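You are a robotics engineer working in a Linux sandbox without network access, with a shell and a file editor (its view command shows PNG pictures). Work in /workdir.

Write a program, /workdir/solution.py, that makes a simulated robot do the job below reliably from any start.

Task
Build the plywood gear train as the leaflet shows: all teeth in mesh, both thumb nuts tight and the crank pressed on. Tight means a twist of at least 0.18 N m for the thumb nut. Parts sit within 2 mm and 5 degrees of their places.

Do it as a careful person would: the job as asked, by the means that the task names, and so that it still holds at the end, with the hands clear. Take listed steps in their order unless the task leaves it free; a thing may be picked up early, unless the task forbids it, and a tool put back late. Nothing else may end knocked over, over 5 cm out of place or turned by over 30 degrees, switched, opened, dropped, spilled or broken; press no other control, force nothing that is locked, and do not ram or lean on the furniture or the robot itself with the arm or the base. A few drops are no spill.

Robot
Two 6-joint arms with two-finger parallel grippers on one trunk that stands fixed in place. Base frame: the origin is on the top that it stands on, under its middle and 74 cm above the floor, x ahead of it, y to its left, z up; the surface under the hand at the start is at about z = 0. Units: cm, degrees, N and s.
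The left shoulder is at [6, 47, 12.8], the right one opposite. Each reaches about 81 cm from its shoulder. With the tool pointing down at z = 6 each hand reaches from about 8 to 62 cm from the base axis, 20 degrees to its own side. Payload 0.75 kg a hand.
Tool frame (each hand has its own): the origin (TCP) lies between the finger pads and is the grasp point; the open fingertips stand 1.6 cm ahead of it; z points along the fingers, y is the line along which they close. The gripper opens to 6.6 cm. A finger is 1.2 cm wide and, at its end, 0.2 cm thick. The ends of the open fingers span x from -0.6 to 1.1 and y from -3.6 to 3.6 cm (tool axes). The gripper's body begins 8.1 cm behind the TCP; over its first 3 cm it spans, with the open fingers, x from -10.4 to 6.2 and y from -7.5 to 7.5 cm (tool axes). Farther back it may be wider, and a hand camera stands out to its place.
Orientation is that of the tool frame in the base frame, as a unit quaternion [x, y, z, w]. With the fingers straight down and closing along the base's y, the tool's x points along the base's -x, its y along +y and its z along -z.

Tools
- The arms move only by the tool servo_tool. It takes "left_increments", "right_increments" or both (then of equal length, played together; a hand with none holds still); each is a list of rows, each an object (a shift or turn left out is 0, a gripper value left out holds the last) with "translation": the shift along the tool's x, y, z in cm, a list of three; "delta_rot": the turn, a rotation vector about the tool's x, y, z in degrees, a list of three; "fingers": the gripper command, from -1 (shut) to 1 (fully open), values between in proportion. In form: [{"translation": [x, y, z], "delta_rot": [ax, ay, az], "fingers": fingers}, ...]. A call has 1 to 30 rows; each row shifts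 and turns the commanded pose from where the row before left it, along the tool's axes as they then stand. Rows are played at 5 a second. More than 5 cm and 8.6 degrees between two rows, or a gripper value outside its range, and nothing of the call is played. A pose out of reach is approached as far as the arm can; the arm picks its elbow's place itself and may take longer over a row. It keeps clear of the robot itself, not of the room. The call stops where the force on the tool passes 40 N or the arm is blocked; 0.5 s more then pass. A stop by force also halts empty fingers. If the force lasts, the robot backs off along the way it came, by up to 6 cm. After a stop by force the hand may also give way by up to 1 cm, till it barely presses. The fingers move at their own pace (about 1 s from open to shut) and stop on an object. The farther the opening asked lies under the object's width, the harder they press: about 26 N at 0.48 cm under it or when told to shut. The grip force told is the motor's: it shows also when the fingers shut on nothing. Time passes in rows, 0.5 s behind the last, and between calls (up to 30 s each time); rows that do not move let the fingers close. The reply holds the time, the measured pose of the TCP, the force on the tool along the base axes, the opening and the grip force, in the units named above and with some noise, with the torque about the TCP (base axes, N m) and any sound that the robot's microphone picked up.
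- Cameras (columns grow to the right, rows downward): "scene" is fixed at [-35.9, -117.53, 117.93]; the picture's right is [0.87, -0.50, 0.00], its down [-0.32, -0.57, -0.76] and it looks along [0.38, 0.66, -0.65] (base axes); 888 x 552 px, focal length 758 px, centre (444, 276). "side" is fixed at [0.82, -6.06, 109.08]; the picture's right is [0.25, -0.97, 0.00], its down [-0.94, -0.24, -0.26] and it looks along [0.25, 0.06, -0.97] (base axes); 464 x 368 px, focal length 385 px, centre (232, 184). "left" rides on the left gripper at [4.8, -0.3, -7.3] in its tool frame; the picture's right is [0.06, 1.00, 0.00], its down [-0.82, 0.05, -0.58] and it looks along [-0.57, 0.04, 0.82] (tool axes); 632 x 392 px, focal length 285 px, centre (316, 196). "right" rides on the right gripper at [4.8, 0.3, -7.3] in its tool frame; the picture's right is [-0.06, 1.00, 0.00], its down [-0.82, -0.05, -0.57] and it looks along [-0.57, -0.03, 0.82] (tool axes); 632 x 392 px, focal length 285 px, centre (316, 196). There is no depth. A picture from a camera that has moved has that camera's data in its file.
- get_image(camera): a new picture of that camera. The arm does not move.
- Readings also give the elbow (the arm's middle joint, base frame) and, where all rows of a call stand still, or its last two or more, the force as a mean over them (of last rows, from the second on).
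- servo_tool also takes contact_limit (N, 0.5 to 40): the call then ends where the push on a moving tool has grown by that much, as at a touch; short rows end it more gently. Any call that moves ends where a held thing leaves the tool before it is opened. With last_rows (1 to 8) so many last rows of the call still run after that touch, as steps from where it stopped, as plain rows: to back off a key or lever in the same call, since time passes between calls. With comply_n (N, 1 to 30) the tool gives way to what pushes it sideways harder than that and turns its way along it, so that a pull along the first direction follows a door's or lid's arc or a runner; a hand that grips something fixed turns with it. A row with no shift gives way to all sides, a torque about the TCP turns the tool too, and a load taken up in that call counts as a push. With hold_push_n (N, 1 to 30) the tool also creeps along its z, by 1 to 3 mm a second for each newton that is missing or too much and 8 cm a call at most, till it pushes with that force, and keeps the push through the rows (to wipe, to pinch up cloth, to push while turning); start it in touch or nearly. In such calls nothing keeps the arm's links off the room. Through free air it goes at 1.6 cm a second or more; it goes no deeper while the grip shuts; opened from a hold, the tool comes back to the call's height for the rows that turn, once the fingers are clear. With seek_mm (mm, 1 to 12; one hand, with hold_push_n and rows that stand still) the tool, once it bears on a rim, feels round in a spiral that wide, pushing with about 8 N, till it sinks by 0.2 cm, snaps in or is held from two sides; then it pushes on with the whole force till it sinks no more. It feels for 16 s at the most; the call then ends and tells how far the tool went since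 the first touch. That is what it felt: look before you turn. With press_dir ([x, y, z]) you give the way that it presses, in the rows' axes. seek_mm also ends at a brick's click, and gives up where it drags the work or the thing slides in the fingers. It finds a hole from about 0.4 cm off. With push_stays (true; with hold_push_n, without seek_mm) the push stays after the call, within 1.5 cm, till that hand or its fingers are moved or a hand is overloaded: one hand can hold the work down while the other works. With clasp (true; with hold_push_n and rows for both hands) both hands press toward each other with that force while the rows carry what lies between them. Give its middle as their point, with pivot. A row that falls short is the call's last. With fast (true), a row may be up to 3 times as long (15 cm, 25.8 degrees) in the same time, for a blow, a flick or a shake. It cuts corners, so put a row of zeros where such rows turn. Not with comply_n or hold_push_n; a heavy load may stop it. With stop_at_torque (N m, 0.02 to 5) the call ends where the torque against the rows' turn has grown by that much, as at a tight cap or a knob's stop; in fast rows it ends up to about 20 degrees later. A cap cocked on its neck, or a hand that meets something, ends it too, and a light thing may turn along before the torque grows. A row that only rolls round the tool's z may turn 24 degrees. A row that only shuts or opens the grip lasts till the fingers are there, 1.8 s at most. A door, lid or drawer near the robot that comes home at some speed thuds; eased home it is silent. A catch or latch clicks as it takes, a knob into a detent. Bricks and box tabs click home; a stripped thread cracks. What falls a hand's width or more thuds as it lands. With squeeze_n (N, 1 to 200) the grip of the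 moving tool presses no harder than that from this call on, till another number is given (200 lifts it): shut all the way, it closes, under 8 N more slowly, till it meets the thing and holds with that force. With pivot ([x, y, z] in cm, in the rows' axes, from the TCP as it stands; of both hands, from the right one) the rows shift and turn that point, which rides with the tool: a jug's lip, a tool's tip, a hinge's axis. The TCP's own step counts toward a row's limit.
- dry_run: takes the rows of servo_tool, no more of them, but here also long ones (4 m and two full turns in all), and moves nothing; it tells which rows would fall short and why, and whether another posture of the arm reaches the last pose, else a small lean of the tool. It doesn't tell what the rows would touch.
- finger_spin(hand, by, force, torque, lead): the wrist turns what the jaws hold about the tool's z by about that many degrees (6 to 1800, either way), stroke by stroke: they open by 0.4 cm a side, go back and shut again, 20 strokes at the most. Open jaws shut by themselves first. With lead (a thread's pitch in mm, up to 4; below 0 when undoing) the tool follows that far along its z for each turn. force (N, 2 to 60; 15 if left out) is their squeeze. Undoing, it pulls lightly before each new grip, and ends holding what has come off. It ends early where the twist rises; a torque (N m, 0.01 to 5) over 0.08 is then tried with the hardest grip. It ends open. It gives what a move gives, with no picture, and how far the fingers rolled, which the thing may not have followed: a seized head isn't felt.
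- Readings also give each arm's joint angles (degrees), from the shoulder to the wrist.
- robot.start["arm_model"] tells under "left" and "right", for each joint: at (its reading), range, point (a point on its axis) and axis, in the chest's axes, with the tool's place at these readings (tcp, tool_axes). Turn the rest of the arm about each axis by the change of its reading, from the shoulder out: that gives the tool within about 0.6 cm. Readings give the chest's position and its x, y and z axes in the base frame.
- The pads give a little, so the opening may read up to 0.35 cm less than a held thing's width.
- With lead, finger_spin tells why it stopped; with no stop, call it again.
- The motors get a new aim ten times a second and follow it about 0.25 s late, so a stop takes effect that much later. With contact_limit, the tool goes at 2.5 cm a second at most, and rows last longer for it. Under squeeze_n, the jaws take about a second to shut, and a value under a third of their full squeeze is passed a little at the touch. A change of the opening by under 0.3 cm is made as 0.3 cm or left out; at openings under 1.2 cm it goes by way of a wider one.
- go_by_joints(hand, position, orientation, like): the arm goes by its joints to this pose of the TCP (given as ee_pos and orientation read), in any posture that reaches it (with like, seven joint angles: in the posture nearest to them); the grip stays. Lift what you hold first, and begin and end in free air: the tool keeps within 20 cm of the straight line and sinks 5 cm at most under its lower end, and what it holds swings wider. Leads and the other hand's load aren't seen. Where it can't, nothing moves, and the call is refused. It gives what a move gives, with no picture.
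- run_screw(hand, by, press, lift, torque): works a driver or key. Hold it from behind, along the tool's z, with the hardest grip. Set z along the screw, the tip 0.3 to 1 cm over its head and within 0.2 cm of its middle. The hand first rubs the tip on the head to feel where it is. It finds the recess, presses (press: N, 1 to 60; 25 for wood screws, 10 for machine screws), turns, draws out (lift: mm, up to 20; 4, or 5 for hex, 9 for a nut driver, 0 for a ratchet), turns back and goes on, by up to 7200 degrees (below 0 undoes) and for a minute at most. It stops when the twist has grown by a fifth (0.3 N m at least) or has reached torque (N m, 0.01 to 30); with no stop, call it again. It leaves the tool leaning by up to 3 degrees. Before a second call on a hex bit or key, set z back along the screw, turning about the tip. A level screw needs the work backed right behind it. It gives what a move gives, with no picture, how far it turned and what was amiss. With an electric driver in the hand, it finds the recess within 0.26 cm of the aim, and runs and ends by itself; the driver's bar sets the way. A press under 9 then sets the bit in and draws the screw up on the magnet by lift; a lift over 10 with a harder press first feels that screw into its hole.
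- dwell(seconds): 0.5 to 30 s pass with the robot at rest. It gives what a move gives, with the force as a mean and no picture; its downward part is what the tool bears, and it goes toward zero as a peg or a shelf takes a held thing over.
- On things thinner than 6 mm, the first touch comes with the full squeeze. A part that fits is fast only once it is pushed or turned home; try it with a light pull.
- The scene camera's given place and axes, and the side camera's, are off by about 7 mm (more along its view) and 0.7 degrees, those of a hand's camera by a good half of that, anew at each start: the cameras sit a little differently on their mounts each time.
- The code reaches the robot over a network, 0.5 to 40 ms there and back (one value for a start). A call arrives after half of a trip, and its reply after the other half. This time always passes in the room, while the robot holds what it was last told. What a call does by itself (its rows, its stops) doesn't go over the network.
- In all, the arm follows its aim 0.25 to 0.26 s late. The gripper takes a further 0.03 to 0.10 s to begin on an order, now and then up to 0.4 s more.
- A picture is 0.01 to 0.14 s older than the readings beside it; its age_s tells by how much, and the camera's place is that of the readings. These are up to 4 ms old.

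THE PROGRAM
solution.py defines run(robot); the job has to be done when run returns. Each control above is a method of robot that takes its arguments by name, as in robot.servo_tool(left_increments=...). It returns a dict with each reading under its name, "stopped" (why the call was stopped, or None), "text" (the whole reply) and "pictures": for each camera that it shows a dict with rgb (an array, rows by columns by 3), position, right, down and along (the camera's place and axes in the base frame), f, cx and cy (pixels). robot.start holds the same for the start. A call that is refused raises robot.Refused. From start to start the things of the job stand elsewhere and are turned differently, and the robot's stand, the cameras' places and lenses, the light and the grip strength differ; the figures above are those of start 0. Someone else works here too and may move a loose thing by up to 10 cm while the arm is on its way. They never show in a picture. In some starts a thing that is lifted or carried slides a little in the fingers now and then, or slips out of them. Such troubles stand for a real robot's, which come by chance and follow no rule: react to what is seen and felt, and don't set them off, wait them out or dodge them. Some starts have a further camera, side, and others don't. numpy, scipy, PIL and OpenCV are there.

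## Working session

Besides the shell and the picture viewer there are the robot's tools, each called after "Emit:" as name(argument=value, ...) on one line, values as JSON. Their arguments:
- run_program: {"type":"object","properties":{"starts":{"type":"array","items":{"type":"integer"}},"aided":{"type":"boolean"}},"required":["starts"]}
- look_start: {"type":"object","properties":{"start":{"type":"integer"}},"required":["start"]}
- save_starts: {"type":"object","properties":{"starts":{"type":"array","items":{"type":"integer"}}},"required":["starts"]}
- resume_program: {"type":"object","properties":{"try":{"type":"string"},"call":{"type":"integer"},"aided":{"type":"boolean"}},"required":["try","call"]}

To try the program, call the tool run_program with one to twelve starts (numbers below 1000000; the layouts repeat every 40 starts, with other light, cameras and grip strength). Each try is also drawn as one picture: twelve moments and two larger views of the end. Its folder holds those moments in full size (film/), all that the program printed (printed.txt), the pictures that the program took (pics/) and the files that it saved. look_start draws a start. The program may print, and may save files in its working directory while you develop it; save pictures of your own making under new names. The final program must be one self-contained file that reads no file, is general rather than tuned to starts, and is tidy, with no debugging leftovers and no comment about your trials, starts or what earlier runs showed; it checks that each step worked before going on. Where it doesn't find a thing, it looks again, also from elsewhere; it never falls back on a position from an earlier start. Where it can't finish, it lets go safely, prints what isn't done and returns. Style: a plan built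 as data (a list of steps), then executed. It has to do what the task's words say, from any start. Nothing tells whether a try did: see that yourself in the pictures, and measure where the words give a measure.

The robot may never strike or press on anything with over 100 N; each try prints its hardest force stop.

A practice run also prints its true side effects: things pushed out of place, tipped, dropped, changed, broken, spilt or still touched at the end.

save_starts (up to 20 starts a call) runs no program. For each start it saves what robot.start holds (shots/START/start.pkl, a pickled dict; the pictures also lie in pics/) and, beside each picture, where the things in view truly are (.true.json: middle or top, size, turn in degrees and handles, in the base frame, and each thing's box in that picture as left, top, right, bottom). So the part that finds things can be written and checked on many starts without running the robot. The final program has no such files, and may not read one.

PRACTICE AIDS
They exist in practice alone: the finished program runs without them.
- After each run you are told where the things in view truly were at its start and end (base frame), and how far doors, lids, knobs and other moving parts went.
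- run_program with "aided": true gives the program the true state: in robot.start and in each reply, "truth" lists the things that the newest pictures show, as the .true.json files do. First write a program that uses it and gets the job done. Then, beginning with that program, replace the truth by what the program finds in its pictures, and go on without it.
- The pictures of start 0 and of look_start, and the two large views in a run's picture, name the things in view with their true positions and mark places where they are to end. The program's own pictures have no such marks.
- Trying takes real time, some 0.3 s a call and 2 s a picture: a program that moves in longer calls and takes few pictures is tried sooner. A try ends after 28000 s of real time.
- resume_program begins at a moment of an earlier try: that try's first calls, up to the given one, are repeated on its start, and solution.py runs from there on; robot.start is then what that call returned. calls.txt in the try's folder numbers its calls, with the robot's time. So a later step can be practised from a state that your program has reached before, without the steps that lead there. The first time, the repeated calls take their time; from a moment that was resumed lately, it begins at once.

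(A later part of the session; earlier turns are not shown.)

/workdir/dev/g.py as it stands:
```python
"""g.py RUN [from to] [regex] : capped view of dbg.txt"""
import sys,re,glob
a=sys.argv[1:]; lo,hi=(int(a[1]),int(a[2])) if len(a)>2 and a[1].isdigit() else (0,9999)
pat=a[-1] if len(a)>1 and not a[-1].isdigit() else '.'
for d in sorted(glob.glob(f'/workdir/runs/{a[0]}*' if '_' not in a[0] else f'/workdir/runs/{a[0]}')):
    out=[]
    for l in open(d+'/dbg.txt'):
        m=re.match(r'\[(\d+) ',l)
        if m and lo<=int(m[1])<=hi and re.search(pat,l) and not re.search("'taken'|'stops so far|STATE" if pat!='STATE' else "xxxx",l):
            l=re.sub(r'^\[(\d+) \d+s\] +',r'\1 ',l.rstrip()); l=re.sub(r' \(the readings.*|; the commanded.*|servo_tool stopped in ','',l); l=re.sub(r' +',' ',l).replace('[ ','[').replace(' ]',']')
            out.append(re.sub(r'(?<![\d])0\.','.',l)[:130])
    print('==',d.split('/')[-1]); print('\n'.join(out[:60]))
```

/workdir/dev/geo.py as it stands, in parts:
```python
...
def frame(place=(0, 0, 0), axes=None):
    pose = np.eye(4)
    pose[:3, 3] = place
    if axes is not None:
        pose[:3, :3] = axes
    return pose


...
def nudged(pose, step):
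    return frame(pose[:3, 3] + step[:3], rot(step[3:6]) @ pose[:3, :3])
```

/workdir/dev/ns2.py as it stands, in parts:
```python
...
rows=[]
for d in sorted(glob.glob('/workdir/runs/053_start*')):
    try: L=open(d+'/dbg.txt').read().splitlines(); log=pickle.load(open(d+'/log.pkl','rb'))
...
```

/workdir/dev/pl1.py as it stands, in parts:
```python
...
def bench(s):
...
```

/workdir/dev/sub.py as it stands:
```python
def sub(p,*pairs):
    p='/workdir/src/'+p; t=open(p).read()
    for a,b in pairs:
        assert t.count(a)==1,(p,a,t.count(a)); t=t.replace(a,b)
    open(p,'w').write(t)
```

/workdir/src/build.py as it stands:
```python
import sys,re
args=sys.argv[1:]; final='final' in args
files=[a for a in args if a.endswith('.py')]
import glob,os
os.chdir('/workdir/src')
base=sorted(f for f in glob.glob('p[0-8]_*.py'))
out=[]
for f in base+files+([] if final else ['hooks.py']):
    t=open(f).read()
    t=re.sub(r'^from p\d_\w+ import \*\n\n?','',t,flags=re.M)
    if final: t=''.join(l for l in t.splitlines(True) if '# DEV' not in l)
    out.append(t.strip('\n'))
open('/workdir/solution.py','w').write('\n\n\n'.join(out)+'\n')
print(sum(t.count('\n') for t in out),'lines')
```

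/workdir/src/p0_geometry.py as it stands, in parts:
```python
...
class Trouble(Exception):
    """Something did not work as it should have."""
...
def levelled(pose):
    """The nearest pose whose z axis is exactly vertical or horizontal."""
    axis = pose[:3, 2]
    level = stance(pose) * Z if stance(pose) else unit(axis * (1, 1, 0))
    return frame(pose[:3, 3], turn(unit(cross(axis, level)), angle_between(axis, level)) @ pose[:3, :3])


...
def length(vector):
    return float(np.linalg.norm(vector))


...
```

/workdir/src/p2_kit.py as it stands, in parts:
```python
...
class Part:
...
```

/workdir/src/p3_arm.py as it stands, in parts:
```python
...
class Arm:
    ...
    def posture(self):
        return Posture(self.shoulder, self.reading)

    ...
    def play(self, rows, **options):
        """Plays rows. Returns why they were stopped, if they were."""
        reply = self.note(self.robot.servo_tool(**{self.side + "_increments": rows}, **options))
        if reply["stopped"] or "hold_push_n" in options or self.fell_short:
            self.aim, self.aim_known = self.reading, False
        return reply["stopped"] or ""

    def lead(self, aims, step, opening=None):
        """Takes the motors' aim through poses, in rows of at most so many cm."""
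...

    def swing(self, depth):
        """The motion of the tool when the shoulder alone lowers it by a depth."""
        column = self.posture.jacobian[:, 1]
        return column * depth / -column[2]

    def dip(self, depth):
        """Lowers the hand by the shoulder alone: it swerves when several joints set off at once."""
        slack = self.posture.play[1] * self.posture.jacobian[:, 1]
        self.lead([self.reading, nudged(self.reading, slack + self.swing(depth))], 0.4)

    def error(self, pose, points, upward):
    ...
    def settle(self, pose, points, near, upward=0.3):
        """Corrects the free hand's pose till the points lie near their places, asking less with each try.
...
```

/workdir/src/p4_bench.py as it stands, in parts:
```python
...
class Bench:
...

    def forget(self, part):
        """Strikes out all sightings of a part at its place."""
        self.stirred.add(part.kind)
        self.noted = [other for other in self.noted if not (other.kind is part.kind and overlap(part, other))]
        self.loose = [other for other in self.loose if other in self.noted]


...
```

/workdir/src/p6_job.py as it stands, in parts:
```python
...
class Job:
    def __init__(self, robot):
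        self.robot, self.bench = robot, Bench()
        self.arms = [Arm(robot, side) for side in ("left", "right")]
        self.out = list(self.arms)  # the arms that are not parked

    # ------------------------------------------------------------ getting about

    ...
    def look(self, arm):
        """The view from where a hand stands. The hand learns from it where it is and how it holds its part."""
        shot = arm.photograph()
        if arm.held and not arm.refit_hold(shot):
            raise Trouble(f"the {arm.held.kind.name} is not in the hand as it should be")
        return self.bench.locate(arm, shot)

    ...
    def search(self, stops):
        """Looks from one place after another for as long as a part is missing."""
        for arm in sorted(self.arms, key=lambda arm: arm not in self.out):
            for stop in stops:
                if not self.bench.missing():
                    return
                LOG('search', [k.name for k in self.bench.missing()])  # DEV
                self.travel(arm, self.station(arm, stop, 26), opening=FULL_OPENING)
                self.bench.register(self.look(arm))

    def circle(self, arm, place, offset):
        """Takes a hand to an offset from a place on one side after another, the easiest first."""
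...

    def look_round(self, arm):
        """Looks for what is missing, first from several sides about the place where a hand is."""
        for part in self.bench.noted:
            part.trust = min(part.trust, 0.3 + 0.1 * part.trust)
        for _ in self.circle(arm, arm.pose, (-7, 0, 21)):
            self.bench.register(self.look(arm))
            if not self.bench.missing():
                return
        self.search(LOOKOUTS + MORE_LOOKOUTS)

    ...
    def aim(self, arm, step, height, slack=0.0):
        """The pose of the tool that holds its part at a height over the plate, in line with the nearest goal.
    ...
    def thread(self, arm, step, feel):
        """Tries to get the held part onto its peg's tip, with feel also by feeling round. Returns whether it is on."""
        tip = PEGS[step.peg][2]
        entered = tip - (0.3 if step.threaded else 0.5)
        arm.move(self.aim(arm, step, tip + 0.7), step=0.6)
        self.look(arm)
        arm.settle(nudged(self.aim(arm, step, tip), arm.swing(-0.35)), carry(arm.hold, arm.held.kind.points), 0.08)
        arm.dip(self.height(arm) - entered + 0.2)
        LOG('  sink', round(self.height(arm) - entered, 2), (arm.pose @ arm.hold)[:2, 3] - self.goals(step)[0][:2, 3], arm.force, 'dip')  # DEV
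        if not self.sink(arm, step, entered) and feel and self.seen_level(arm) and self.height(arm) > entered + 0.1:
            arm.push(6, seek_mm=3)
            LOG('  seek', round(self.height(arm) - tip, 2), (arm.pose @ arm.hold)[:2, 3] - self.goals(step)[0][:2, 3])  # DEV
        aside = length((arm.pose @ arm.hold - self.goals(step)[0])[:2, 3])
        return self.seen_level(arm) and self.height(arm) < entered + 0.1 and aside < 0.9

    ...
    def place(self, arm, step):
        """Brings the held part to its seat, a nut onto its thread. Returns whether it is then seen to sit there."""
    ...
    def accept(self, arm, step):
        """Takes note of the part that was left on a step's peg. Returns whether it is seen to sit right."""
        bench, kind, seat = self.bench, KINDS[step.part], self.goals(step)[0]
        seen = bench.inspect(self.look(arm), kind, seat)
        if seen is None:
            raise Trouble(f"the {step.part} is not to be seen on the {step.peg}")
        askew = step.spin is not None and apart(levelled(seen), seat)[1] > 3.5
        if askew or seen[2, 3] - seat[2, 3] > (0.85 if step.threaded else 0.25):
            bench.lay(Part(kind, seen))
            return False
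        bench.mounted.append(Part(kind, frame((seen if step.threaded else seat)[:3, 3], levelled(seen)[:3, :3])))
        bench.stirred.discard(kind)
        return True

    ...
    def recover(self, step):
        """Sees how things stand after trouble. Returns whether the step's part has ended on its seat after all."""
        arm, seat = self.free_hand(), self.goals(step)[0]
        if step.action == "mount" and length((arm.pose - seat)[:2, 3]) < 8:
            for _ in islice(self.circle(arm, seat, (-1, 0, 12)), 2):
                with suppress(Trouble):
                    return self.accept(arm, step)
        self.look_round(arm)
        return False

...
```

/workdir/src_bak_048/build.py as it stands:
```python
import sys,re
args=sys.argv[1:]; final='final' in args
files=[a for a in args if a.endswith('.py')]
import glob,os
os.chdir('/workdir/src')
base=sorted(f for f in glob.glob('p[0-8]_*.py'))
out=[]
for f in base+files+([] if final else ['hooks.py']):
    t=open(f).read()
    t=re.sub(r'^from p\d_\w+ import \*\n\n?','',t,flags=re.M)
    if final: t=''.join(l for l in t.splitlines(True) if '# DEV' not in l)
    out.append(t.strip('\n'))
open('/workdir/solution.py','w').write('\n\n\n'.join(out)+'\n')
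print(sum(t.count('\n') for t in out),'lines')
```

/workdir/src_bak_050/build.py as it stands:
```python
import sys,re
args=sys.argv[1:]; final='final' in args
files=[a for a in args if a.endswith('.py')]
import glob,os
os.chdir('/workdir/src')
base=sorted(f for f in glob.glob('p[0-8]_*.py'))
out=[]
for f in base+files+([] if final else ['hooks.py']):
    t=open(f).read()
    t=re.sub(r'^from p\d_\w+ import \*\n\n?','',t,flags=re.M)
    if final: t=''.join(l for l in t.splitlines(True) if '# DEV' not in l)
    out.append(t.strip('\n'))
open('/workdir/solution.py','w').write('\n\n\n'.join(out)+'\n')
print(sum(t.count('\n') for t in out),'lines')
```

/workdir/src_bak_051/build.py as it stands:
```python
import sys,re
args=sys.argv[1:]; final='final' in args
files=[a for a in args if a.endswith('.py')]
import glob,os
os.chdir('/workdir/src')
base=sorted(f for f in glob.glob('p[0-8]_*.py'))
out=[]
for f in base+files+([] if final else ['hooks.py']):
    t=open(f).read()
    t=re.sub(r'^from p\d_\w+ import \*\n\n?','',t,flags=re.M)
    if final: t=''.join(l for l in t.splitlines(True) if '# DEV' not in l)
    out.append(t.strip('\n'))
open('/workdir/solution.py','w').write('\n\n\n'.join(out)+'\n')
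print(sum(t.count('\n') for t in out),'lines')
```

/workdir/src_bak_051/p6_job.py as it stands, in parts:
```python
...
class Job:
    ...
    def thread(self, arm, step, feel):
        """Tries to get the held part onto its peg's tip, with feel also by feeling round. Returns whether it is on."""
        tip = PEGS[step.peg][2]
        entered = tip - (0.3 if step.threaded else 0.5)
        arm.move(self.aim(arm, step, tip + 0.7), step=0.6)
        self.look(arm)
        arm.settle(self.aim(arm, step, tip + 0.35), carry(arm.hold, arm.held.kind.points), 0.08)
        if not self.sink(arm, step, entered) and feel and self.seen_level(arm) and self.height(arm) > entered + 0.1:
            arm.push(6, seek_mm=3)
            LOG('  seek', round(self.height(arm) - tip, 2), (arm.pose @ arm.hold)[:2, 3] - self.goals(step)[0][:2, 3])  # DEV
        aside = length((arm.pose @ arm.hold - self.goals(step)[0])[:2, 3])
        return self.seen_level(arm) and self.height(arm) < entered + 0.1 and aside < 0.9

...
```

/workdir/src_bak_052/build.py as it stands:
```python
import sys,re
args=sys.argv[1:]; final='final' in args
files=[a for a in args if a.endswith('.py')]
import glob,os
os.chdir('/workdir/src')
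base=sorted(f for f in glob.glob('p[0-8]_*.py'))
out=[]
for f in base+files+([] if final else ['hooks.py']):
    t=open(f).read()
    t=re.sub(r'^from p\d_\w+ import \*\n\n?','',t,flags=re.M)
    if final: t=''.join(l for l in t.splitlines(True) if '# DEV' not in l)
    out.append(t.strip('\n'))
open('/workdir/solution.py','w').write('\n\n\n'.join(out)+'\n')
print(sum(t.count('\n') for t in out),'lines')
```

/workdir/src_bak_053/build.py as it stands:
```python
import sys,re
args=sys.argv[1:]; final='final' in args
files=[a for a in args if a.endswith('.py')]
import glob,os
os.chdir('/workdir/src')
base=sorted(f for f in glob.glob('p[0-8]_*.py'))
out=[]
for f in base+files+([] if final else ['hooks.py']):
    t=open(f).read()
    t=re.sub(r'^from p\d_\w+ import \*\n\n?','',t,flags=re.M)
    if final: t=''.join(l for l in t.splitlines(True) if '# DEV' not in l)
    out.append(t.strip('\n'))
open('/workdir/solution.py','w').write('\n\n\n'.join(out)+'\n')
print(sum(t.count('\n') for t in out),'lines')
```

```bash
cd /workdir; python dev/g.py 053_start268 269 290 'hold|settle|sink|level|RETRY|inspect|locate' | cut -c1-150 | head -30; python dev/g.py 052_start259 210 246 'settle|sink|level|RETRY|inspect' | cut -c1-150 | head -40; grep -n "BRIDGE\b\|bridge" src/p2_kit.py
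```

```text
== 053_start268
271 hold 256 .95 [.01 -. -.01 .01 .02 -.01]
271 locate 236 .91 [-.01 .01 -.02 .1 -.02 .04] []
273 hold 254 .94 [-. -. . .02 -. -.01]
273 locate 259 .91 [-.01 -. -.01 .01 .07 .02] []
273 settle .286 [.17 -.15 .42 -.69 -.28 -.12]
274 settle .082 [-.02 -.02 -.05 -.02 .12 .23]
275 sink -.32 [-.04 -.13] [-5.3 -6. -.8] dip
276 hold 243 .9 [. -. -.01 .14 -.13 .01]
276 locate 247 .85 [.03 -. .02 .15 .03 .05] [.14 -.3]
276 level .7 5.09
278 sink -.15 [.06 -.05] [1.1 .6 7.5]
281 inspect 191 .98 [.05 -.04 .06 -.27 .04 -.04]
284 locate 164 .8 [-.02 -.02 -.05 -.07 -.19 -.18] [-.45 1.27]
286 settle .259 [.19 .13 -.2 .48 .23 .51]
287 settle .368 [.24 .17 -.36 .28 .06 .]
288 settle .268 [.24 -.04 .18 -.02 -.05 -.01]
289 settle .207 [.07 .18 -.09 .28 .06 -.]
== 052_start259
213 settle .223 [-.06 -.02 .62 .54 .08 .04]
214 settle .124 [-.03 .04 -.12 .45 -.2 -.24]
215 settle .158 [. .11 -.11 .7 -.25 .09]
216 settle .13 [.03 -.06 -.07 .29 -.31 .26]
217 sink .45 [. -.18] [-5.8 9.1 2.8] dip
218 sink .47 [-. -.2] [.9 -1.5 16.]
219 sink .47 [-. -.21] [1. -1.2 17.]
220 level .7 5.86
220 RETRY mount the bridge on the studs
225 settle .358 [-.14 -.08 .58 -.09 .2 -.56]
226 settle .109 [-.03 .04 -.06 -.01 .31 -.23]
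227 settle .116 [.07 .01 .01 .24 .22 -.31]
228 sink .47 [.25 -.14] [-6.7 9.2 4.6] dip
229 sink .5 [.28 -.2] [2.3 -1.8 15.7]
230 sink .5 [.29 -.2] [1.7 . 14.4]
231 level .5 5.85
231 RETRY mount the bridge on the studs
236 settle .202 [-.02 -.03 .39 -.18 -.15 -.5]
237 settle .11 [.03 -.02 -.17 -.1 -.22 -.32]
238 settle .156 [-.08 .03 -.17 .15 .19 -.2]
239 settle .059 [.02 -.03 -.04 .15 .03 -.19]
240 sink -.06 [.03 -.] [-3.4 4.2 .8] dip
241 level .7 5.35
243 sink .25 [.05 -.] [.3 -2. 14.2]
244 sink .26 [.04 -.] [-1.8 4.2 18.2]
245 level 1.7 4.47
37:def bridge_body():
42:    return [Prism(np.vstack(corners), (0, 0.6), "bridge", "burnt", bores=bores, crease="bridge"),
155:    Kind("bridge", bridge_body(), [("green", (0, -0.5, 0.6)), ("yellow", (0.65, 5.5, 0.6)), ("red", (0.65, -6.1, 0.6)),
156:                                   ("bridge", (0, 9, 0.6)), ("bridge", (0, -9, 0.6))], 2.0,
```

```bash
cd /workdir/dev; sed 's#053_start\*#05[23]_start*#' ns2.py > ns3.py; cat >> ns3.py <<'E'
S=np.array([(r['settle'][0],r['settle'][1],r['ok']) for r in rows])
for lo,hi in((-1,-.06),(-.06,-.03),(-.03,0),(0,.03),(.03,.06),(.06,1)):
    m=(S[:,0]>=lo)&(S[:,0]<hi); print(lo,hi,m.sum(),int((1-S[m,2]).sum()))
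E
python ns3.py 'bridge|nut' | tail -6; python ns3.py 'spacer|gear|pillar|crank' | tail -6
```

```text
-1 -0.06 7 0
-0.06 -0.03 20 1
-0.03 0 22 0
0 0.03 15 2
0.03 0.06 11 4
0.06 1 8 3
-1 -0.06 39 1
-0.06 -0.03 30 0
-0.03 0 41 1
0 0.03 38 0
0.03 0.06 44 0
0.06 1 27 1
```

```bash
cd /workdir/dev; python - <<'E'
from sub import sub
sub('p3_arm.py',
('''    def swing(self, depth):
        """The motion of the tool when the shoulder alone lowers it by a depth."""
        column = self.posture.jacobian[:, 1]
        return column * depth / -column[2]

''',''),
('''        slack = self.posture.play[1] * self.posture.jacobian[:, 1]
        self.lead([self.reading, nudged(self.reading, slack + self.swing(depth))], 0.4)
''','''        effect, play = self.posture.jacobian[:, 1], self.posture.play[1]
        self.lead([self.reading, nudged(self.reading, effect * (play - depth / effect[2]))], 0.4)
'''))
sub('p6_job.py',
('''arm.settle(nudged(self.aim(arm, step, tip), arm.swing(-0.35)), carry''','''arm.settle(self.aim(arm, step, tip + 0.35), carry'''))
E
cat > ../src/x_acc.py <<'E'
_accept, _seen = Job.accept, set()
def _accept2(self, arm, step):
    if str(step) not in _seen:
        _seen.add(str(step)); raise Trouble('pretend')
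    return _accept(self, arm, step)
Job.accept = _accept2
E
cd ..; python src/build.py x_acc.py; cp -r src src_bak_054
```

```text
2032 lines
```

Emit:
run_program(starts=[268,259,253,252,243,260])

```text
start 268: the program ran to its end; ended at 625 s after 457 calls; force stops 1, the hardest at 40 N; side effects: none; picture: runs/054_start268/film.png
truly, at the start (base frame, cm): short spacer middle [17.2, 0.9, 0.6], turned 114.0 degrees; tall spacer middle [18.3, 33.8, 1.1], turned 125.0 degrees; black pillar middle [39.2, -36.6, 2.1], turned 127.0 degrees; black pillar middle [39.7, -21.2, 2.1], turned 96.0 degrees; blue gear middle [20.7, 15.5, 2.2], turned 163.0 degrees; yellow gear middle [46.1, 14.9, 0.9], turned 122.0 degrees; green gear middle [45.0, 29.0, 0.9], turned -53.0 degrees; red gear middle [30.9, -23.8, 0.9], turned 30.0 degrees; gear bridge middle [48.3, -7.6, 1.7], turned -70.0 degrees; thumb nut middle [17.4, -6.4, 0.7], turned 56.0 degrees; thumb nut middle [40.7, -25.9, 0.7], turned -131.0 degrees; orange crank middle [14.6, -16.3, 1.0], turned 31.0 degrees; bridge rest middle [48.3, -7.6, 0.7], turned -70.0 degrees; leaflet middle [67.8, 1.5, 13.3], turned -96.0 degrees
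truly, at the end (base frame, cm): short spacer middle [35.0, -5.5, 2.4], turned 110.0 degrees; tall spacer middle [35.0, -11.1, 2.9], turned 148.0 degrees; black pillar middle [40.8, 17.7, 6.2], turned 159.0 degrees; black pillar middle [40.8, 17.7, 2.1], turned 117.0 degrees; blue gear middle [29.1, -2.9, 4.0], turned 155.0 degrees; yellow gear middle [35.0, 0.5, 2.7], turned 96.0 degrees; green gear middle [35.0, -5.5, 3.8], turned -84.0 degrees; red gear middle [35.0, -11.1, 4.9], turned 16.0 degrees; gear bridge middle [48.3, -7.6, 1.7], turned -70.0 degrees; thumb nut middle [17.4, -6.4, 0.7], turned 56.0 degrees; thumb nut middle [40.7, -25.9, 0.7], turned -131.0 degrees; orange crank middle [14.6, -16.3, 1.0], turned 31.0 degrees
Stopped, because the pillar is not in the hand as it should be. Not done: mount the pillar on the left stud; mount the pillar on the right stud; mount the bridge on the studs; mount the thumb nut on the left stud; tighten the thumb nut on the left stud; mount the thumb nut on the right stud; tighten the thumb nut on the right stud; mount the crank on the shaft; press the crank on the shaft
15 troubles

start 259: the program ran to its end; ended at 795 s after 529 calls; force stops 0; side effects: none; picture: runs/054_start259/film.png
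truly, at the start (base frame, cm): short spacer middle [34.3, 26.8, 0.6], turned 55.0 degrees; tall spacer middle [12.4, 9.8, 1.1], turned -47.0 degrees; black pillar middle [11.7, -8.8, 2.1], turned 170.0 degrees; black pillar middle [29.1, -32.9, 2.1], turned 154.0 degrees; blue gear middle [31.3, 45.8, 2.2], turned 120.0 degrees; yellow gear middle [19.9, 22.5, 0.9], turned -159.0 degrees; green gear middle [43.8, 44.7, 0.9], turned 0.0 degrees; red gear middle [42.8, -19.5, 0.9], turned -143.0 degrees; gear bridge middle [48.1, 7.0, 1.7], turned -101.0 degrees; thumb nut middle [47.8, -30.5, 0.7], turned -43.0 degrees; thumb nut middle [24.3, -28.0, 0.7], turned -152.0 degrees; orange crank middle [8.8, -31.6, 1.0], turned -168.0 degrees; bridge rest middle [48.1, 7.0, 0.7], turned -101.0 degrees; leaflet middle [65.8, 7.7, 13.3], turned -86.0 degrees
truly, at the end (base frame, cm): short spacer middle [35.0, 4.5, 2.4], turned 56.0 degrees; tall spacer middle [35.0, -1.1, 2.9], turned -46.0 degrees; black pillar middle [35.1, 16.2, 3.9], turned 170.0 degrees; black pillar middle [35.0, -6.2, 3.9], turned -132.0 degrees; blue gear middle [29.1, 7.1, 4.0], turned 101.0 degrees; yellow gear middle [35.0, 10.5, 2.7], turned -156.0 degrees; green gear middle [35.0, 4.5, 3.8], turned -12.0 degrees; red gear middle [35.0, -1.1, 4.9], turned -124.0 degrees; gear bridge middle [35.0, 5.0, 6.2], turned -90.0 degrees; thumb nut middle [35.0, -6.2, 7.2], turned 55.0 degrees; thumb nut middle [35.0, 16.2, 7.2], turned -125.0 degrees; orange crank middle [29.1, 6.0, 6.3], turned -89.0 degrees
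13 troubles

start 253: the program ran to its end; ended at 704 s after 545 calls; force stops 0; side effects: none; picture: runs/054_start253/film.png
truly, at the start (base frame, cm): short spacer middle [6.8, 24.9, 0.6], turned -26.0 degrees; tall spacer middle [43.8, 19.5, 1.1], turned 60.0 degrees; black pillar middle [34.3, -33.5, 2.1], turned -52.0 degrees; black pillar middle [37.8, -45.8, 2.1], turned -26.0 degrees; blue gear middle [18.6, 26.6, 2.2], turned 54.0 degrees; yellow gear middle [31.9, 20.4, 0.9], turned 70.0 degrees; green gear middle [31.1, 35.9, 0.9], turned 148.0 degrees; red gear middle [49.0, -30.3, 0.9], turned -113.0 degrees; gear bridge middle [50.2, -7.2, 1.7], turned -75.0 degrees; thumb nut middle [26.1, -44.7, 0.7], turned 85.0 degrees; thumb nut middle [14.0, -26.6, 0.7], turned -87.0 degrees; orange crank middle [22.1, -23.7, 1.0], turned 48.0 degrees; bridge rest middle [50.2, -7.2, 0.7], turned -75.0 degrees; leaflet middle [70.1, -4.9, 13.3], turned -88.0 degrees
truly, at the end (base frame, cm): black pillar middle [35.1, 6.2, 3.9], turned -29.0 degrees; black pillar middle [32.5, 15.4, 1.0], turned 13.0 degrees; blue gear middle [29.1, -2.9, 4.0], turned 60.0 degrees; yellow gear middle [35.0, 0.5, 2.7], turned 36.0 degrees; green gear middle [35.0, -5.5, 3.8], turned 126.0 degrees; red gear middle [35.0, -11.1, 4.9], turned -80.0 degrees; gear bridge middle [50.2, -7.2, 1.7], turned -75.0 degrees; thumb nut middle [26.1, -44.7, 0.7], turned 85.0 degrees; thumb nut middle [14.0, -26.6, 0.7], turned -87.0 degrees; orange crank middle [22.1, -23.7, 1.0], turned 48.0 degrees
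Stopped, because the pillar is no longer where it was. Not done: mount the pillar on the left stud; mount the pillar on the right stud; mount the bridge on the studs; mount the thumb nut on the left stud; tighten the thumb nut on the left stud; mount the thumb nut on the right stud; tighten the thumb nut on the right stud; mount the crank on the shaft; press the crank on the shaft
14 troubles

start 252: the program ran to its end; ended at 540 s after 429 calls; force stops 0; side effects: none; picture: runs/054_start252/film.png
truly, at the start (base frame, cm): short spacer middle [52.5, 6.0, 0.6], turned 145.0 degrees; tall spacer middle [20.2, 3.6, 1.1], turned 34.0 degrees; black pillar middle [9.6, -28.1, 2.1], turned 38.0 degrees; black pillar middle [47.4, -33.8, 2.1], turned -95.0 degrees; blue gear middle [32.2, 39.0, 2.2], turned -170.0 degrees; yellow gear middle [17.8, 18.9, 0.9], turned 152.0 degrees; green gear middle [37.9, 23.2, 0.9], turned -157.0 degrees; red gear middle [34.6, -30.9, 0.9], turned 138.0 degrees; gear bridge middle [45.2, 3.2, 1.7], turned -90.0 degrees; thumb nut middle [34.8, -44.3, 0.7], turned 112.0 degrees; thumb nut middle [13.2, -7.7, 0.7], turned 106.0 degrees; orange crank middle [17.8, -28.4, 1.0], turned -34.0 degrees; bridge rest middle [45.2, 3.2, 0.7], turned -90.0 degrees; leaflet middle [66.4, -6.0, 13.3], turned -89.0 degrees
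truly, at the end (base frame, cm): short spacer middle [35.0, -5.5, 2.4], turned 119.0 degrees; tall spacer middle [35.0, -11.1, 2.9], turned 57.0 degrees; black pillar middle [35.0, 6.2, 3.9], turned 101.0 degrees; black pillar middle [19.9, -12.4, 2.1], turned -50.0 degrees; blue gear middle [29.1, -2.9, 4.0], turned -171.0 degrees; yellow gear middle [35.0, 0.5, 2.7], turned 144.0 degrees; green gear middle [35.0, -5.5, 3.8], turned -161.0 degrees; red gear middle [35.0, -11.1, 4.9], turned 179.0 degrees; gear bridge middle [45.2, 3.2, 1.7], turned -90.0 degrees; thumb nut middle [34.8, -44.3, 0.7], turned 112.0 degrees; thumb nut middle [13.2, -7.7, 0.7], turned 106.0 degrees; orange crank middle [17.8, -28.4, 1.0], turned -34.0 degrees
Stopped, because the pillar is not in the hand as it should be. Not done: mount the pillar on the left stud; mount the pillar on the right stud; mount the bridge on the studs; mount the thumb nut on the left stud; tighten the thumb nut on the left stud; mount the thumb nut on the right stud; tighten the thumb nut on the right stud; mount the crank on the shaft; press the crank on the shaft
14 troubles

start 243: the program ran to its end; ended at 831 s after 575 calls; force stops 0; side effects: none; picture: runs/054_start243/film.png
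truly, at the start (base frame, cm): short spacer middle [51.5, 18.3, 0.6], turned 33.0 degrees; tall spacer middle [12.1, 33.5, 1.1], turned 9.0 degrees; black pillar middle [46.1, -26.0, 2.1], turned -99.0 degrees; black pillar middle [39.6, -18.5, 2.1], turned -87.0 degrees; blue gear middle [18.3, 12.6, 2.2], turned -30.0 degrees; yellow gear middle [35.7, 20.6, 0.9], turned 138.0 degrees; green gear middle [21.1, 26.2, 0.9], turned -10.0 degrees; red gear middle [10.0, -27.6, 0.9], turned -17.0 degrees; gear bridge middle [47.0, -8.2, 1.7], turned -106.0 degrees; thumb nut middle [30.4, -18.6, 0.7], turned 77.0 degrees; thumb nut middle [12.9, -10.3, 0.7], turned -158.0 degrees; orange crank middle [22.8, -10.7, 1.0], turned 82.0 degrees; bridge rest middle [47.0, -8.2, 0.7], turned -106.0 degrees; leaflet middle [65.6, 5.8, 13.3], turned -90.0 degrees
truly, at the end (base frame, cm): short spacer middle [35.0, -0.5, 2.4], turned 34.0 degrees; tall spacer middle [35.0, -6.1, 2.9], turned 58.0 degrees; black pillar middle [35.0, -11.2, 3.9], turned -27.0 degrees; black pillar middle [35.0, 11.1, 3.9], turned -88.0 degrees; blue gear middle [29.1, 2.1, 4.0], turned -28.0 degrees; yellow gear middle [35.0, 5.5, 2.7], turned 132.0 degrees; green gear middle [35.0, -0.5, 3.8], turned -13.0 degrees; red gear middle [35.0, -6.1, 4.9], turned -22.0 degrees; gear bridge middle [35.0, 0.0, 6.2], turned -90.0 degrees; thumb nut middle [35.0, -11.2, 7.2], turned 147.0 degrees; thumb nut middle [35.0, 11.2, 7.2], turned -139.0 degrees; orange crank middle [29.1, 0.9, 6.3], turned -89.0 degrees
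12 troubles

start 260: the program ran to its end; ended at 373 s after 307 calls; force stops 0; side effects: none; picture: runs/054_start260/film.png
truly, at the start (base frame, cm): short spacer middle [7.0, 10.9, 0.6], turned -9.0 degrees; tall spacer middle [21.3, 19.5, 1.1], turned -145.0 degrees; black pillar middle [52.8, -7.3, 2.1], turned 31.0 degrees; black pillar middle [31.6, -24.2, 2.1], turned 43.0 degrees; blue gear middle [21.1, 28.8, 2.2], turned -171.0 degrees; yellow gear middle [44.3, 15.8, 0.9], turned 70.0 degrees; green gear middle [39.8, 33.2, 0.9], turned 120.0 degrees; red gear middle [18.4, -3.4, 0.9], turned -63.0 degrees; gear bridge middle [46.5, -7.0, 1.7], turned -90.0 degrees; thumb nut middle [52.4, -23.4, 0.7], turned -9.0 degrees; thumb nut middle [38.2, -23.4, 0.7], turned 1.0 degrees; orange crank middle [20.2, -20.5, 1.0], turned 159.0 degrees; bridge rest middle [46.5, -7.0, 0.7], turned -90.0 degrees; leaflet middle [69.0, -5.8, 13.3], turned -97.0 degrees
truly, at the end (base frame, cm): short spacer middle [35.0, -5.5, 2.4], turned 3.0 degrees; tall spacer middle [35.0, -11.1, 2.9], turned -143.0 degrees; black pillar middle [35.0, 6.2, 3.9], turned 39.0 degrees; black pillar middle [35.0, 6.2, 8.0], turned 44.0 degrees; blue gear middle [29.1, -2.9, 4.0], turned -180.0 degrees; yellow gear middle [35.0, 0.5, 2.7], turned 24.0 degrees; green gear middle [35.0, -5.5, 3.8], turned 95.0 degrees; red gear middle [35.0, -11.1, 4.9], turned -63.0 degrees; gear bridge middle [46.5, -7.0, 1.7], turned -90.0 degrees; thumb nut middle [52.4, -23.4, 0.7], turned -9.0 degrees; thumb nut middle [38.2, -23.4, 0.7], turned 1.0 degrees; orange crank middle [20.2, -20.5, 1.0], turned 159.0 degrees; bridge rest middle [46.5, -7.0, 0.7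], turned -90.0 degrees; leaflet middle [69.0, -5.8, 13.3], turned -97.0 degrees
Stopped, because the right arm cannot get where it is to go. Not done: mount the pillar on the left stud; mount the pillar on the right stud; mount the bridge on the studs; mount the thumb nut on the left stud; tighten the thumb nut on the left stud; mount the thumb nut on the right stud; tighten the thumb nut on the right stud; mount the crank on the shaft; press the crank on the shaft
14 troubles
```

```bash
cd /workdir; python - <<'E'
import re,glob
for d in sorted(glob.glob('/workdir/runs/054_start*')):
    out=[];step=''
    for l in open(d+'/dbg.txt'):
        m=re.match(r'\[(\d+) \d+s\] +(.*)',l)
        if not m: continue
        c,t=m.groups()
        if t.startswith('STATE') and ' place ' in t: step=t.split('the ')[1].replace(' on ','')
        if t.startswith('inspect'): out.append(f'{c}:{step[:6]} '+'/'.join(t.split()[1:3]))
    print(d[-3:],' | '.join(out))
E
python dev/g.py 054_start260 170 230 'inspect|TROUBLE|transfer|refit|search|RETRY' | cut -c1-170 | head -30
```

```text
243 52:short  54/0.87 | 96:tall s 67/0.88 | 124:yellow 185/0.91 | 155:blue g 120/0.78 | 187:green  176/0.79 | 228:red ge 120/0.88 | 268:pillar 80/0.79 | 293:pillar 86/0.84 | 324:bridge 225/0.84 | 364:thumb  83/0.86 | 423:thumb  85/0.89 | 449:thumb  92/0.96 | 503:thumb  80/0.83 | 556:crank 154/0.94 | 569:crank 126/0.87
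252 54:short  54/0.87 | 84:tall s 63/0.85 | 111:yellow 172/0.92 | 141:blue g 117/0.76 | 173:green  159/0.81 | 202:red ge 100/0.7
253 47:short  53/0.85 | 91:tall s 66/0.88 | 120:yellow 182/0.9 | 162:blue g 119/0.8 | 191:green  167/0.81 | 222:red ge 105/0.73
259 49:short  55/0.9 | 76:tall s 64/0.85 | 111:yellow 186/0.78 | 136:blue g 115/0.74 | 164:green  174/0.79 | 208:red ge 122/0.89 | 236:pillar 84/0.82 | 260:pillar 92/0.9 | 287:bridge 191/0.98 | 326:thumb  78/0.81 | 383:thumb  81/0.84 | 410:thumb  94/0.98 | 472:thumb  79/0.86 | 513:crank 149/0.97 | 523:crank 129/0.9
260 49:short  54/0.87 | 88:tall s 66/0.89 | 114:yellow 180/0.9 | 142:blue g 120/0.79 | 183:green  165/0.79 | 213:red ge 105/0.74
268 50:short  55/0.89 | 91:tall s 66/0.89 | 118:yellow 202/0.89 | 153:blue g 123/0.81 | 179:green  182/0.78 | 210:red ge 104/0.72
== 054_start260
176 TROUBLE pretend
183 inspect 165 .79 [.03 -.08 -.1 .06 .05 -18.46]
183 transfer red gear 1 [18.5 -3.2 -.2] right 0 2.2 .6 True
186 refit 1 126 .79 [-.04 .01 .1 .2 .31 -.27] [18.47 -3.22 -.07]
188 refit 1 121 .9 [-.03 .01 .02 -.1 -.19 -.04] [18.45 -3.21 -.04]
206 TROUBLE pretend
213 inspect 105 .74 [.01 -.01 -.07 .13 .06 -.11]
213 transfer pillar 1 [53. -7.2 -.1] right 20 2.0 3.8 True
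215 refit 1 130 .95 [-.1 -.06 .13 .14 -.21 .] [52.94 -7.24 -.]
217 refit 1 127 .93 [-.02 -.04 .02 -.03 .06 -.] [52.91 -7.28 .01]
```

```bash
cd /workdir; python dev/g.py 054_start260 228 310 'inspect|TROUBLE|transfer|refit|search|RETRY|REACH|hold|level' | cut -c1-170 | head -30;  python dev/g.py 054_start252 215 275 'inspect|TROUBLE|transfer|refit|search|RETRY|REACH|level' | cut -c1-170 | head -20
```

```text
== 054_start260
230 hold 93 .89 [.1 -. -.04 . 1.66 -.01]
230 level 1.8 5.15
234 TROUBLE pretend
240 search ['pillar']
242 search ['pillar']
244 search ['pillar']
246 search ['pillar']
248 search ['pillar']
250 transfer pillar 1 [31.7 -24.1 .] right 20 2.0 3.4 True
252 refit 1 123 .9 [.03 .06 -.13 .3 .02 .03] [31.71 -24.03 -.09]
254 refit 1 127 .93 [-.02 -.01 .06 -.19 .09 -.01] [31.68 -24.04 -.03]
260 hold 92 .88 [-. -. -.01 .04 .12 -.14]
262 hold 90 .86 [-.01 . .01 -.01 -.2 .03]
267 hold 90 .86 [-.03 -.01 .01 .05 -.47 -.17]
267 level .5 4.86
271 hold 76 .78 [.18 -. -1.21 .02 1.48 -.06]
271 level .1 4.1
273 hold 76 .78 [.01 -. -.03 .02 -.1 -.07]
273 level .2 4.12
273 RETRY mount the pillar on the left stud
276 hold 84 .88 [-.58 .01 .2 -.15 -12.1 .22]
278 hold 78 .82 [. -. -.01 .03 -.07 -.04]
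281 REACH w 2 (row 2: the arm is stretched; short by .4 cm and .0 degrees)
283 REACH w 2 (row 2: the arm is stretched; short by .4 cm and .0 degrees)
286 hold 75 .8 [-.14 -. -.01 .1 -3.08 -.09]
286 level 2.6 4.2
290 hold 49 .5 [.45 -.03 -.25 .38 4.41 -.56]
290 TROUBLE the pillar is not in the hand as it should be
292 REACH w 2 (row 2: the arm is stretched; short by 1.0 cm and .0 degrees)
== 054_start252
216 level .2 5.15
220 TROUBLE pretend
226 search ['pillar']
228 search ['pillar']
230 search ['pillar']
232 search ['pillar']
234 search ['pillar']
236 transfer pillar 1 [47.5 -33.6 -.4] right 20 2.0 3.4 True
238 refit 1 128 .94 [-.02 -.09 .21 -.39 .6 .04] [47.5 -33.65 -.14]
240 refit 1 123 .9 [-.03 .01 .08 -.03 -.1 .01] [47.48 -33.64 -.06]
251 level .7 5.09
255 level .5 4.0
257 level .6 4.01
257 RETRY mount the pillar on the left stud
270 level .6 4.67
274 level 1.2 4.01
```

```bash
cd /workdir/dev; python - <<'E'
from sub import sub
sub('p6_job.py',
('''        self.out = list(self.arms)  # the arms that are not parked
''','''        self.out = list(self.arms)  # the arms that are not parked
        self.begun = None           # the last step whose part has been brought to its peg
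'''),
('''    def look_round(self, arm):
        """Looks for what is missing, first from several sides about the place where a hand is."""
''','''    def look_round(self, arm, place):
        """Looks for what is missing, first from several sides about a place."""
'''),
('''self.circle(arm, arm.pose, (-7, 0, 21))''','''self.circle(arm, place, (-7, 0, 21))'''),
('''            self.look(arm)
            arm.heard = ""
''','''            self.begun, arm.heard = step, ""
            self.look(arm)
'''),
('''        bench.mounted.append(Part(kind, frame((seen if step.threaded else seat)[:3, 3], levelled(seen)[:3, :3])))
        bench.stirred.discard(kind)
''','''        bench.add_mounted(Part(kind, frame((seen if step.threaded else seat)[:3, 3], levelled(seen)[:3, :3])))
'''),
('''        if step.action == "mount" and length((arm.pose - seat)[:2, 3]) < 8:
            for _ in islice(self.circle(arm, seat, (-1, 0, 12)), 2):
                with suppress(Trouble):
                    return self.accept(arm, step)
        self.look_round(arm)
''','''        place, nearer = arm.pose, min(self.arms, key=lambda other: length(other.shoulder - seat[:3, 3]))
        if step is self.begun:
            for _ in islice(self.circle(nearer, seat, (-1, 0, 12)), 2):
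                with suppress(Trouble):
                    return self.accept(nearer, step)
        self.look_round(arm, place)
'''))
sub('p4_bench.py',
('''    def forget(self, part):''','''    def add_mounted(self, part):
        self.forget(part)
        self.mounted.append(part)
        self.stirred.discard(part.kind)

    def forget(self, part):'''))
E
cd ..; python dev/g.py 054_start268 225 457 'TROUBLE|transfer|RETRY|STOPPED|HEARD' | cut -c1-150 | head -32
```

```text
== 054_start268
230 TROUBLE pretend
236 transfer pillar 1 [38.3 -18.1 1.9] right 20 2.0 3.5 True
238 TROUBLE the pillar is no longer where it was
248 transfer pillar 1 [39.2 -36.4 -.1] right 20 2.0 4.1 True
269 TROUBLE the pillar is not in the hand as it should be
278 transfer pillar 1 [19.9 -11.9 -.2] right 20 2.0 3.1 True
297 TROUBLE the pillar is not in the hand as it should be
306 transfer pillar 1 [19.9 -12.4 -.2] right 20 2.0 3.1 True
330 RETRY mount the pillar on the left stud
344 TROUBLE the pillar is not in the hand as it should be
353 transfer pillar 1 [19.8 -12.2 -.2] right 20 2.0 3.1 True
373 RETRY mount the pillar on the left stud
384 STOPPED row 7 (right hand): the force on the tool passed its limit at 40 N
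384 TROUBLE the right arm was stopped: stopped in row 7 (right hand): the force on the tool passed its limit at 40 N
407 TROUBLE no way was found to bring the pillar
438 transfer pillar 1 [35.2 6.6 1.7] left 0 2.0 .5 True
450 TROUBLE the pillar is not in the hand as it should be
```

```bash
cd /workdir; cat > src/x_acc.py <<'E'
_accept, _thread, _seen = Job.accept, Job.thread, set()
def _accept2(self, arm, step):
    if (0, str(step)) not in _seen and self.robot.log[-1][0] != 'x' and not _in[0]:
        _seen.add((0, str(step))); raise Trouble('pretend accept')
    return _accept(self, arm, step)
def _thread2(self, arm, step, feel):
    if (1, str(step)) not in _seen:
        _seen.add((1, str(step))); raise Trouble('pretend thread')
    return _thread(self, arm, step, feel)
_in, _recover = [0], Job.recover
def _recover2(self, step):
    _in[0] = 1
    try: return _recover(self, step)
    finally: _in[0] = 0
Job.accept, Job.thread, Job.recover = _accept2, _thread2, _recover2
E
python src/build.py x_acc.py; cp -r src src_bak_055
```

```text
2047 lines
```

Emit:
run_program(starts=[268,253,252,260,258,255])

```text
start 268: the program ran to its end; ended at 1187 s after 799 calls; force stops 0; side effects: none; picture: runs/055_start268/film.png
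truly, at the start (base frame, cm): short spacer middle [17.2, 0.9, 0.6], turned 114.0 degrees; tall spacer middle [18.3, 33.8, 1.1], turned 125.0 degrees; black pillar middle [39.2, -36.6, 2.1], turned 127.0 degrees; black pillar middle [39.7, -21.2, 2.1], turned 96.0 degrees; blue gear middle [20.7, 15.5, 2.2], turned 163.0 degrees; yellow gear middle [46.1, 14.9, 0.9], turned 122.0 degrees; green gear middle [45.0, 29.0, 0.9], turned -53.0 degrees; red gear middle [30.9, -23.8, 0.9], turned 30.0 degrees; gear bridge middle [48.3, -7.6, 1.7], turned -70.0 degrees; thumb nut middle [17.4, -6.4, 0.7], turned 56.0 degrees; thumb nut middle [40.7, -25.9, 0.7], turned -131.0 degrees; orange crank middle [14.6, -16.3, 1.0], turned 31.0 degrees; bridge rest middle [48.3, -7.6, 0.7], turned -70.0 degrees; leaflet middle [67.8, 1.5, 13.3], turned -96.0 degrees
truly, at the end (base frame, cm): short spacer middle [35.0, -5.5, 2.4], turned 139.0 degrees; tall spacer middle [35.0, -11.1, 2.9], turned 171.0 degrees; black pillar middle [35.0, -16.2, 3.9], turned -125.0 degrees; black pillar middle [35.0, 6.2, 3.9], turned 120.0 degrees; blue gear middle [29.1, -2.9, 4.0], turned 153.0 degrees; yellow gear middle [35.0, 0.5, 2.7], turned 96.0 degrees; green gear middle [35.0, -5.5, 3.8], turned -84.0 degrees; red gear middle [35.0, -11.1, 4.9], turned 56.0 degrees; gear bridge middle [35.0, -5.0, 6.2], turned -90.0 degrees; thumb nut middle [35.0, 6.2, 7.2], turned 39.0 degrees; thumb nut middle [35.0, -16.2, 7.2], turned -108.0 degrees; orange crank middle [29.1, -4.1, 6.3], turned -91.0 degrees
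25 troubles

start 253: the program ran to its end; ended at 1279 s after 861 calls; force stops 0; side effects: none; picture: runs/055_start253/film.png
truly, at the start (base frame, cm): short spacer middle [6.8, 24.9, 0.6], turned -26.0 degrees; tall spacer middle [43.8, 19.5, 1.1], turned 60.0 degrees; black pillar middle [34.3, -33.5, 2.1], turned -52.0 degrees; black pillar middle [37.8, -45.8, 2.1], turned -26.0 degrees; blue gear middle [18.6, 26.6, 2.2], turned 54.0 degrees; yellow gear middle [31.9, 20.4, 0.9], turned 70.0 degrees; green gear middle [31.1, 35.9, 0.9], turned 148.0 degrees; red gear middle [49.0, -30.3, 0.9], turned -113.0 degrees; gear bridge middle [50.2, -7.2, 1.7], turned -75.0 degrees; thumb nut middle [26.1, -44.7, 0.7], turned 85.0 degrees; thumb nut middle [14.0, -26.6, 0.7], turned -87.0 degrees; orange crank middle [22.1, -23.7, 1.0], turned 48.0 degrees; bridge rest middle [50.2, -7.2, 0.7], turned -75.0 degrees; leaflet middle [70.1, -4.9, 13.3], turned -88.0 degrees
truly, at the end (base frame, cm): black pillar middle [35.0, 6.2, 3.9], turned -29.0 degrees; black pillar middle [35.0, -16.2, 3.9], turned 102.0 degrees; blue gear middle [29.1, -2.9, 4.0], turned 52.0 degrees; yellow gear middle [35.0, 0.5, 2.7], turned 25.0 degrees; green gear middle [35.0, -5.5, 3.8], turned 132.0 degrees; red gear middle [35.0, -11.1, 4.9], turned -104.0 degrees; gear bridge middle [35.0, -5.0, 6.2], turned -90.0 degrees; thumb nut middle [35.0, -16.2, 7.2], turned 163.0 degrees; thumb nut middle [35.0, 6.2, 7.2], turned -73.0 degrees; orange crank middle [29.1, -4.0, 6.3], turned -92.0 degrees
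27 troubles

start 252: the program ran to its end; ended at 1233 s after 803 calls; force stops 0; side effects: none; picture: runs/055_start252/film.png
truly, at the start (base frame, cm): short spacer middle [52.5, 6.0, 0.6], turned 145.0 degrees; tall spacer middle [20.2, 3.6, 1.1], turned 34.0 degrees; black pillar middle [9.6, -28.1, 2.1], turned 38.0 degrees; black pillar middle [47.4, -33.8, 2.1], turned -95.0 degrees; blue gear middle [32.2, 39.0, 2.2], turned -170.0 degrees; yellow gear middle [17.8, 18.9, 0.9], turned 152.0 degrees; green gear middle [37.9, 23.2, 0.9], turned -157.0 degrees; red gear middle [34.6, -30.9, 0.9], turned 138.0 degrees; gear bridge middle [45.2, 3.2, 1.7], turned -90.0 degrees; thumb nut middle [34.8, -44.3, 0.7], turned 112.0 degrees; thumb nut middle [13.2, -7.7, 0.7], turned 106.0 degrees; orange crank middle [17.8, -28.4, 1.0], turned -34.0 degrees; bridge rest middle [45.2, 3.2, 0.7], turned -90.0 degrees; leaflet middle [66.4, -6.0, 13.3], turned -89.0 degrees
truly, at the end (base frame, cm): short spacer middle [35.0, -5.5, 2.4], turned 108.0 degrees; tall spacer middle [35.0, -11.1, 2.9], turned 59.0 degrees; black pillar middle [35.0, 6.2, 3.9], turned 97.0 degrees; black pillar middle [35.0, -16.2, 3.9], turned -5.0 degrees; blue gear middle [29.1, -2.9, 4.0], turned -180.0 degrees; yellow gear middle [35.0, 0.5, 2.7], turned 132.0 degrees; green gear middle [35.0, -5.5, 3.8], turned 149.0 degrees; red gear middle [35.0, -11.1, 4.9], turned 146.0 degrees; gear bridge middle [35.0, -5.0, 6.2], turned -90.0 degrees; thumb nut middle [35.0, -16.2, 7.2], turned 179.0 degrees; thumb nut middle [35.0, 6.2, 7.2], turned 97.0 degrees; orange crank middle [29.1, -4.1, 6.3], turned -90.0 degrees
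24 troubles

start 260: the program ran to its end; ended at 1196 s after 805 calls; force stops 0; side effects: none; picture: runs/055_start260/film.png
truly, at the start (base frame, cm): short spacer middle [7.0, 10.9, 0.6], turned -9.0 degrees; tall spacer middle [21.3, 19.5, 1.1], turned -145.0 degrees; black pillar middle [52.8, -7.3, 2.1], turned 31.0 degrees; black pillar middle [31.6, -24.2, 2.1], turned 43.0 degrees; blue gear middle [21.1, 28.8, 2.2], turned -171.0 degrees; yellow gear middle [44.3, 15.8, 0.9], turned 70.0 degrees; green gear middle [39.8, 33.2, 0.9], turned 120.0 degrees; red gear middle [18.4, -3.4, 0.9], turned -63.0 degrees; gear bridge middle [46.5, -7.0, 1.7], turned -90.0 degrees; thumb nut middle [52.4, -23.4, 0.7], turned -9.0 degrees; thumb nut middle [38.2, -23.4, 0.7], turned 1.0 degrees; orange crank middle [20.2, -20.5, 1.0], turned 159.0 degrees; bridge rest middle [46.5, -7.0, 0.7], turned -90.0 degrees; leaflet middle [69.0, -5.8, 13.3], turned -97.0 degrees
truly, at the end (base frame, cm): short spacer middle [35.0, -5.5, 2.4], turned 2.0 degrees; tall spacer middle [35.0, -11.1, 2.9], turned -169.0 degrees; black pillar middle [35.0, 6.2, 3.9], turned 52.0 degrees; black pillar middle [35.0, -16.2, 3.9], turned 118.0 degrees; blue gear middle [29.1, -2.9, 4.0], turned -180.0 degrees; yellow gear middle [35.0, 0.5, 2.7], turned -12.0 degrees; green gear middle [35.0, -5.5, 3.8], turned 95.0 degrees; red gear middle [35.0, -11.1, 4.9], turned -63.0 degrees; gear bridge middle [34.9, -5.0, 6.2], turned -90.0 degrees; thumb nut middle [35.0, -16.2, 7.2], turned -58.0 degrees; thumb nut middle [35.0, 6.2, 7.2], turned 14.0 degrees; orange crank middle [29.1, -4.0, 6.3], turned -90.0 degrees
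24 troubles

start 258: the program ran to its end; ended at 1294 s after 861 calls; force stops 0; side effects: none; picture: runs/055_start258/film.png
truly, at the start (base frame, cm): short spacer middle [12.6, -6.2, 0.6], turned 52.0 degrees; tall spacer middle [21.9, -6.9, 1.1], turned -150.0 degrees; black pillar middle [27.7, -56.8, 2.1], turned -34.0 degrees; black pillar middle [41.1, -46.9, 2.1], turned 65.0 degrees; blue gear middle [22.8, 17.1, 2.2], turned -98.0 degrees; yellow gear middle [50.6, 29.7, 0.9], turned 8.0 degrees; green gear middle [39.9, 17.1, 0.9], turned 62.0 degrees; red gear middle [22.1, -32.3, 0.9], turned 60.0 degrees; gear bridge middle [46.8, -11.4, 1.7], turned -99.0 degrees; thumb nut middle [40.4, -37.3, 0.7], turned 126.0 degrees; thumb nut middle [45.6, -28.0, 0.7], turned -68.0 degrees; orange crank middle [26.4, -47.5, 1.0], turned -90.0 degrees; bridge rest middle [46.8, -11.4, 0.7], turned -99.0 degrees; leaflet middle [64.0, -18.2, 13.3], turned -94.0 degrees
truly, at the end (base frame, cm): short spacer middle [35.0, -10.5, 2.4], turned 53.0 degrees; tall spacer middle [35.0, -16.1, 2.9], turned -112.0 degrees; black pillar middle [35.0, -21.2, 3.9], turned 90.0 degrees; black pillar middle [35.0, 1.2, 3.9], turned 91.0 degrees; blue gear middle [29.1, -7.9, 4.0], turned -111.0 degrees; yellow gear middle [35.0, -4.5, 2.7], turned -24.0 degrees; green gear middle [35.0, -10.5, 3.8], turned 48.0 degrees; red gear middle [35.0, -16.1, 4.9], turned 64.0 degrees; gear bridge middle [34.9, -10.0, 6.2], turned -90.0 degrees; thumb nut middle [35.0, -21.2, 7.2], turned 148.0 degrees; thumb nut middle [35.0, 1.2, 7.2], turned -44.0 degrees; orange crank middle [29.1, -9.0, 6.3], turned -89.0 degrees
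24 troubles

start 255: the program ran to its end; ended at 1173 s after 832 calls; force stops 0; side effects: none; picture: runs/055_start255/film.png
truly, at the start (base frame, cm): short spacer middle [12.9, 4.8, 0.6], turned -135.0 degrees; tall spacer middle [42.5, 31.6, 1.1], turned -102.0 degrees; black pillar middle [30.3, -34.0, 2.1], turned 33.0 degrees; black pillar middle [18.8, -3.4, 2.1], turned -104.0 degrees; blue gear middle [36.0, 31.6, 2.2], turned -3.0 degrees; yellow gear middle [7.3, 14.7, 0.9], turned 94.0 degrees; green gear middle [37.1, 41.6, 0.9], turned 78.0 degrees; red gear middle [1.5, -30.0, 0.9], turned -88.0 degrees; gear bridge middle [45.5, 7.0, 1.7], turned -68.0 degrees; thumb nut middle [42.9, -8.6, 0.7], turned 140.0 degrees; thumb nut middle [29.3, -18.8, 0.7], turned -95.0 degrees; orange crank middle [17.0, -26.2, 1.0], turned -100.0 degrees; leaflet middle [63.7, 16.2, 13.3], turned -92.0 degrees; bridge rest middle [45.5, 7.0, 0.7], turned -68.0 degrees
truly, at the end (base frame, cm): short spacer middle [30.0, 9.5, 2.4], turned -163.0 degrees; tall spacer middle [30.0, 3.9, 2.9], turned -103.0 degrees; black pillar middle [30.0, -1.2, 3.9], turned 141.0 degrees; black pillar middle [30.0, 21.2, 3.9], turned -119.0 degrees; blue gear middle [24.1, 12.1, 4.0], turned -11.0 degrees; yellow gear middle [30.0, 15.5, 2.7], turned 85.0 degrees; green gear middle [30.0, 9.5, 3.8], turned 84.0 degrees; red gear middle [30.0, 3.9, 4.9], turned -116.0 degrees; gear bridge middle [30.0, 10.0, 6.2], turned -90.0 degrees; thumb nut middle [30.0, 21.2, 7.2], turned -177.0 degrees; thumb nut middle [30.0, -1.2, 7.2], turned -59.0 degrees; orange crank middle [24.1, 11.0, 6.3], turned -91.0 degrees
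25 troubles
```

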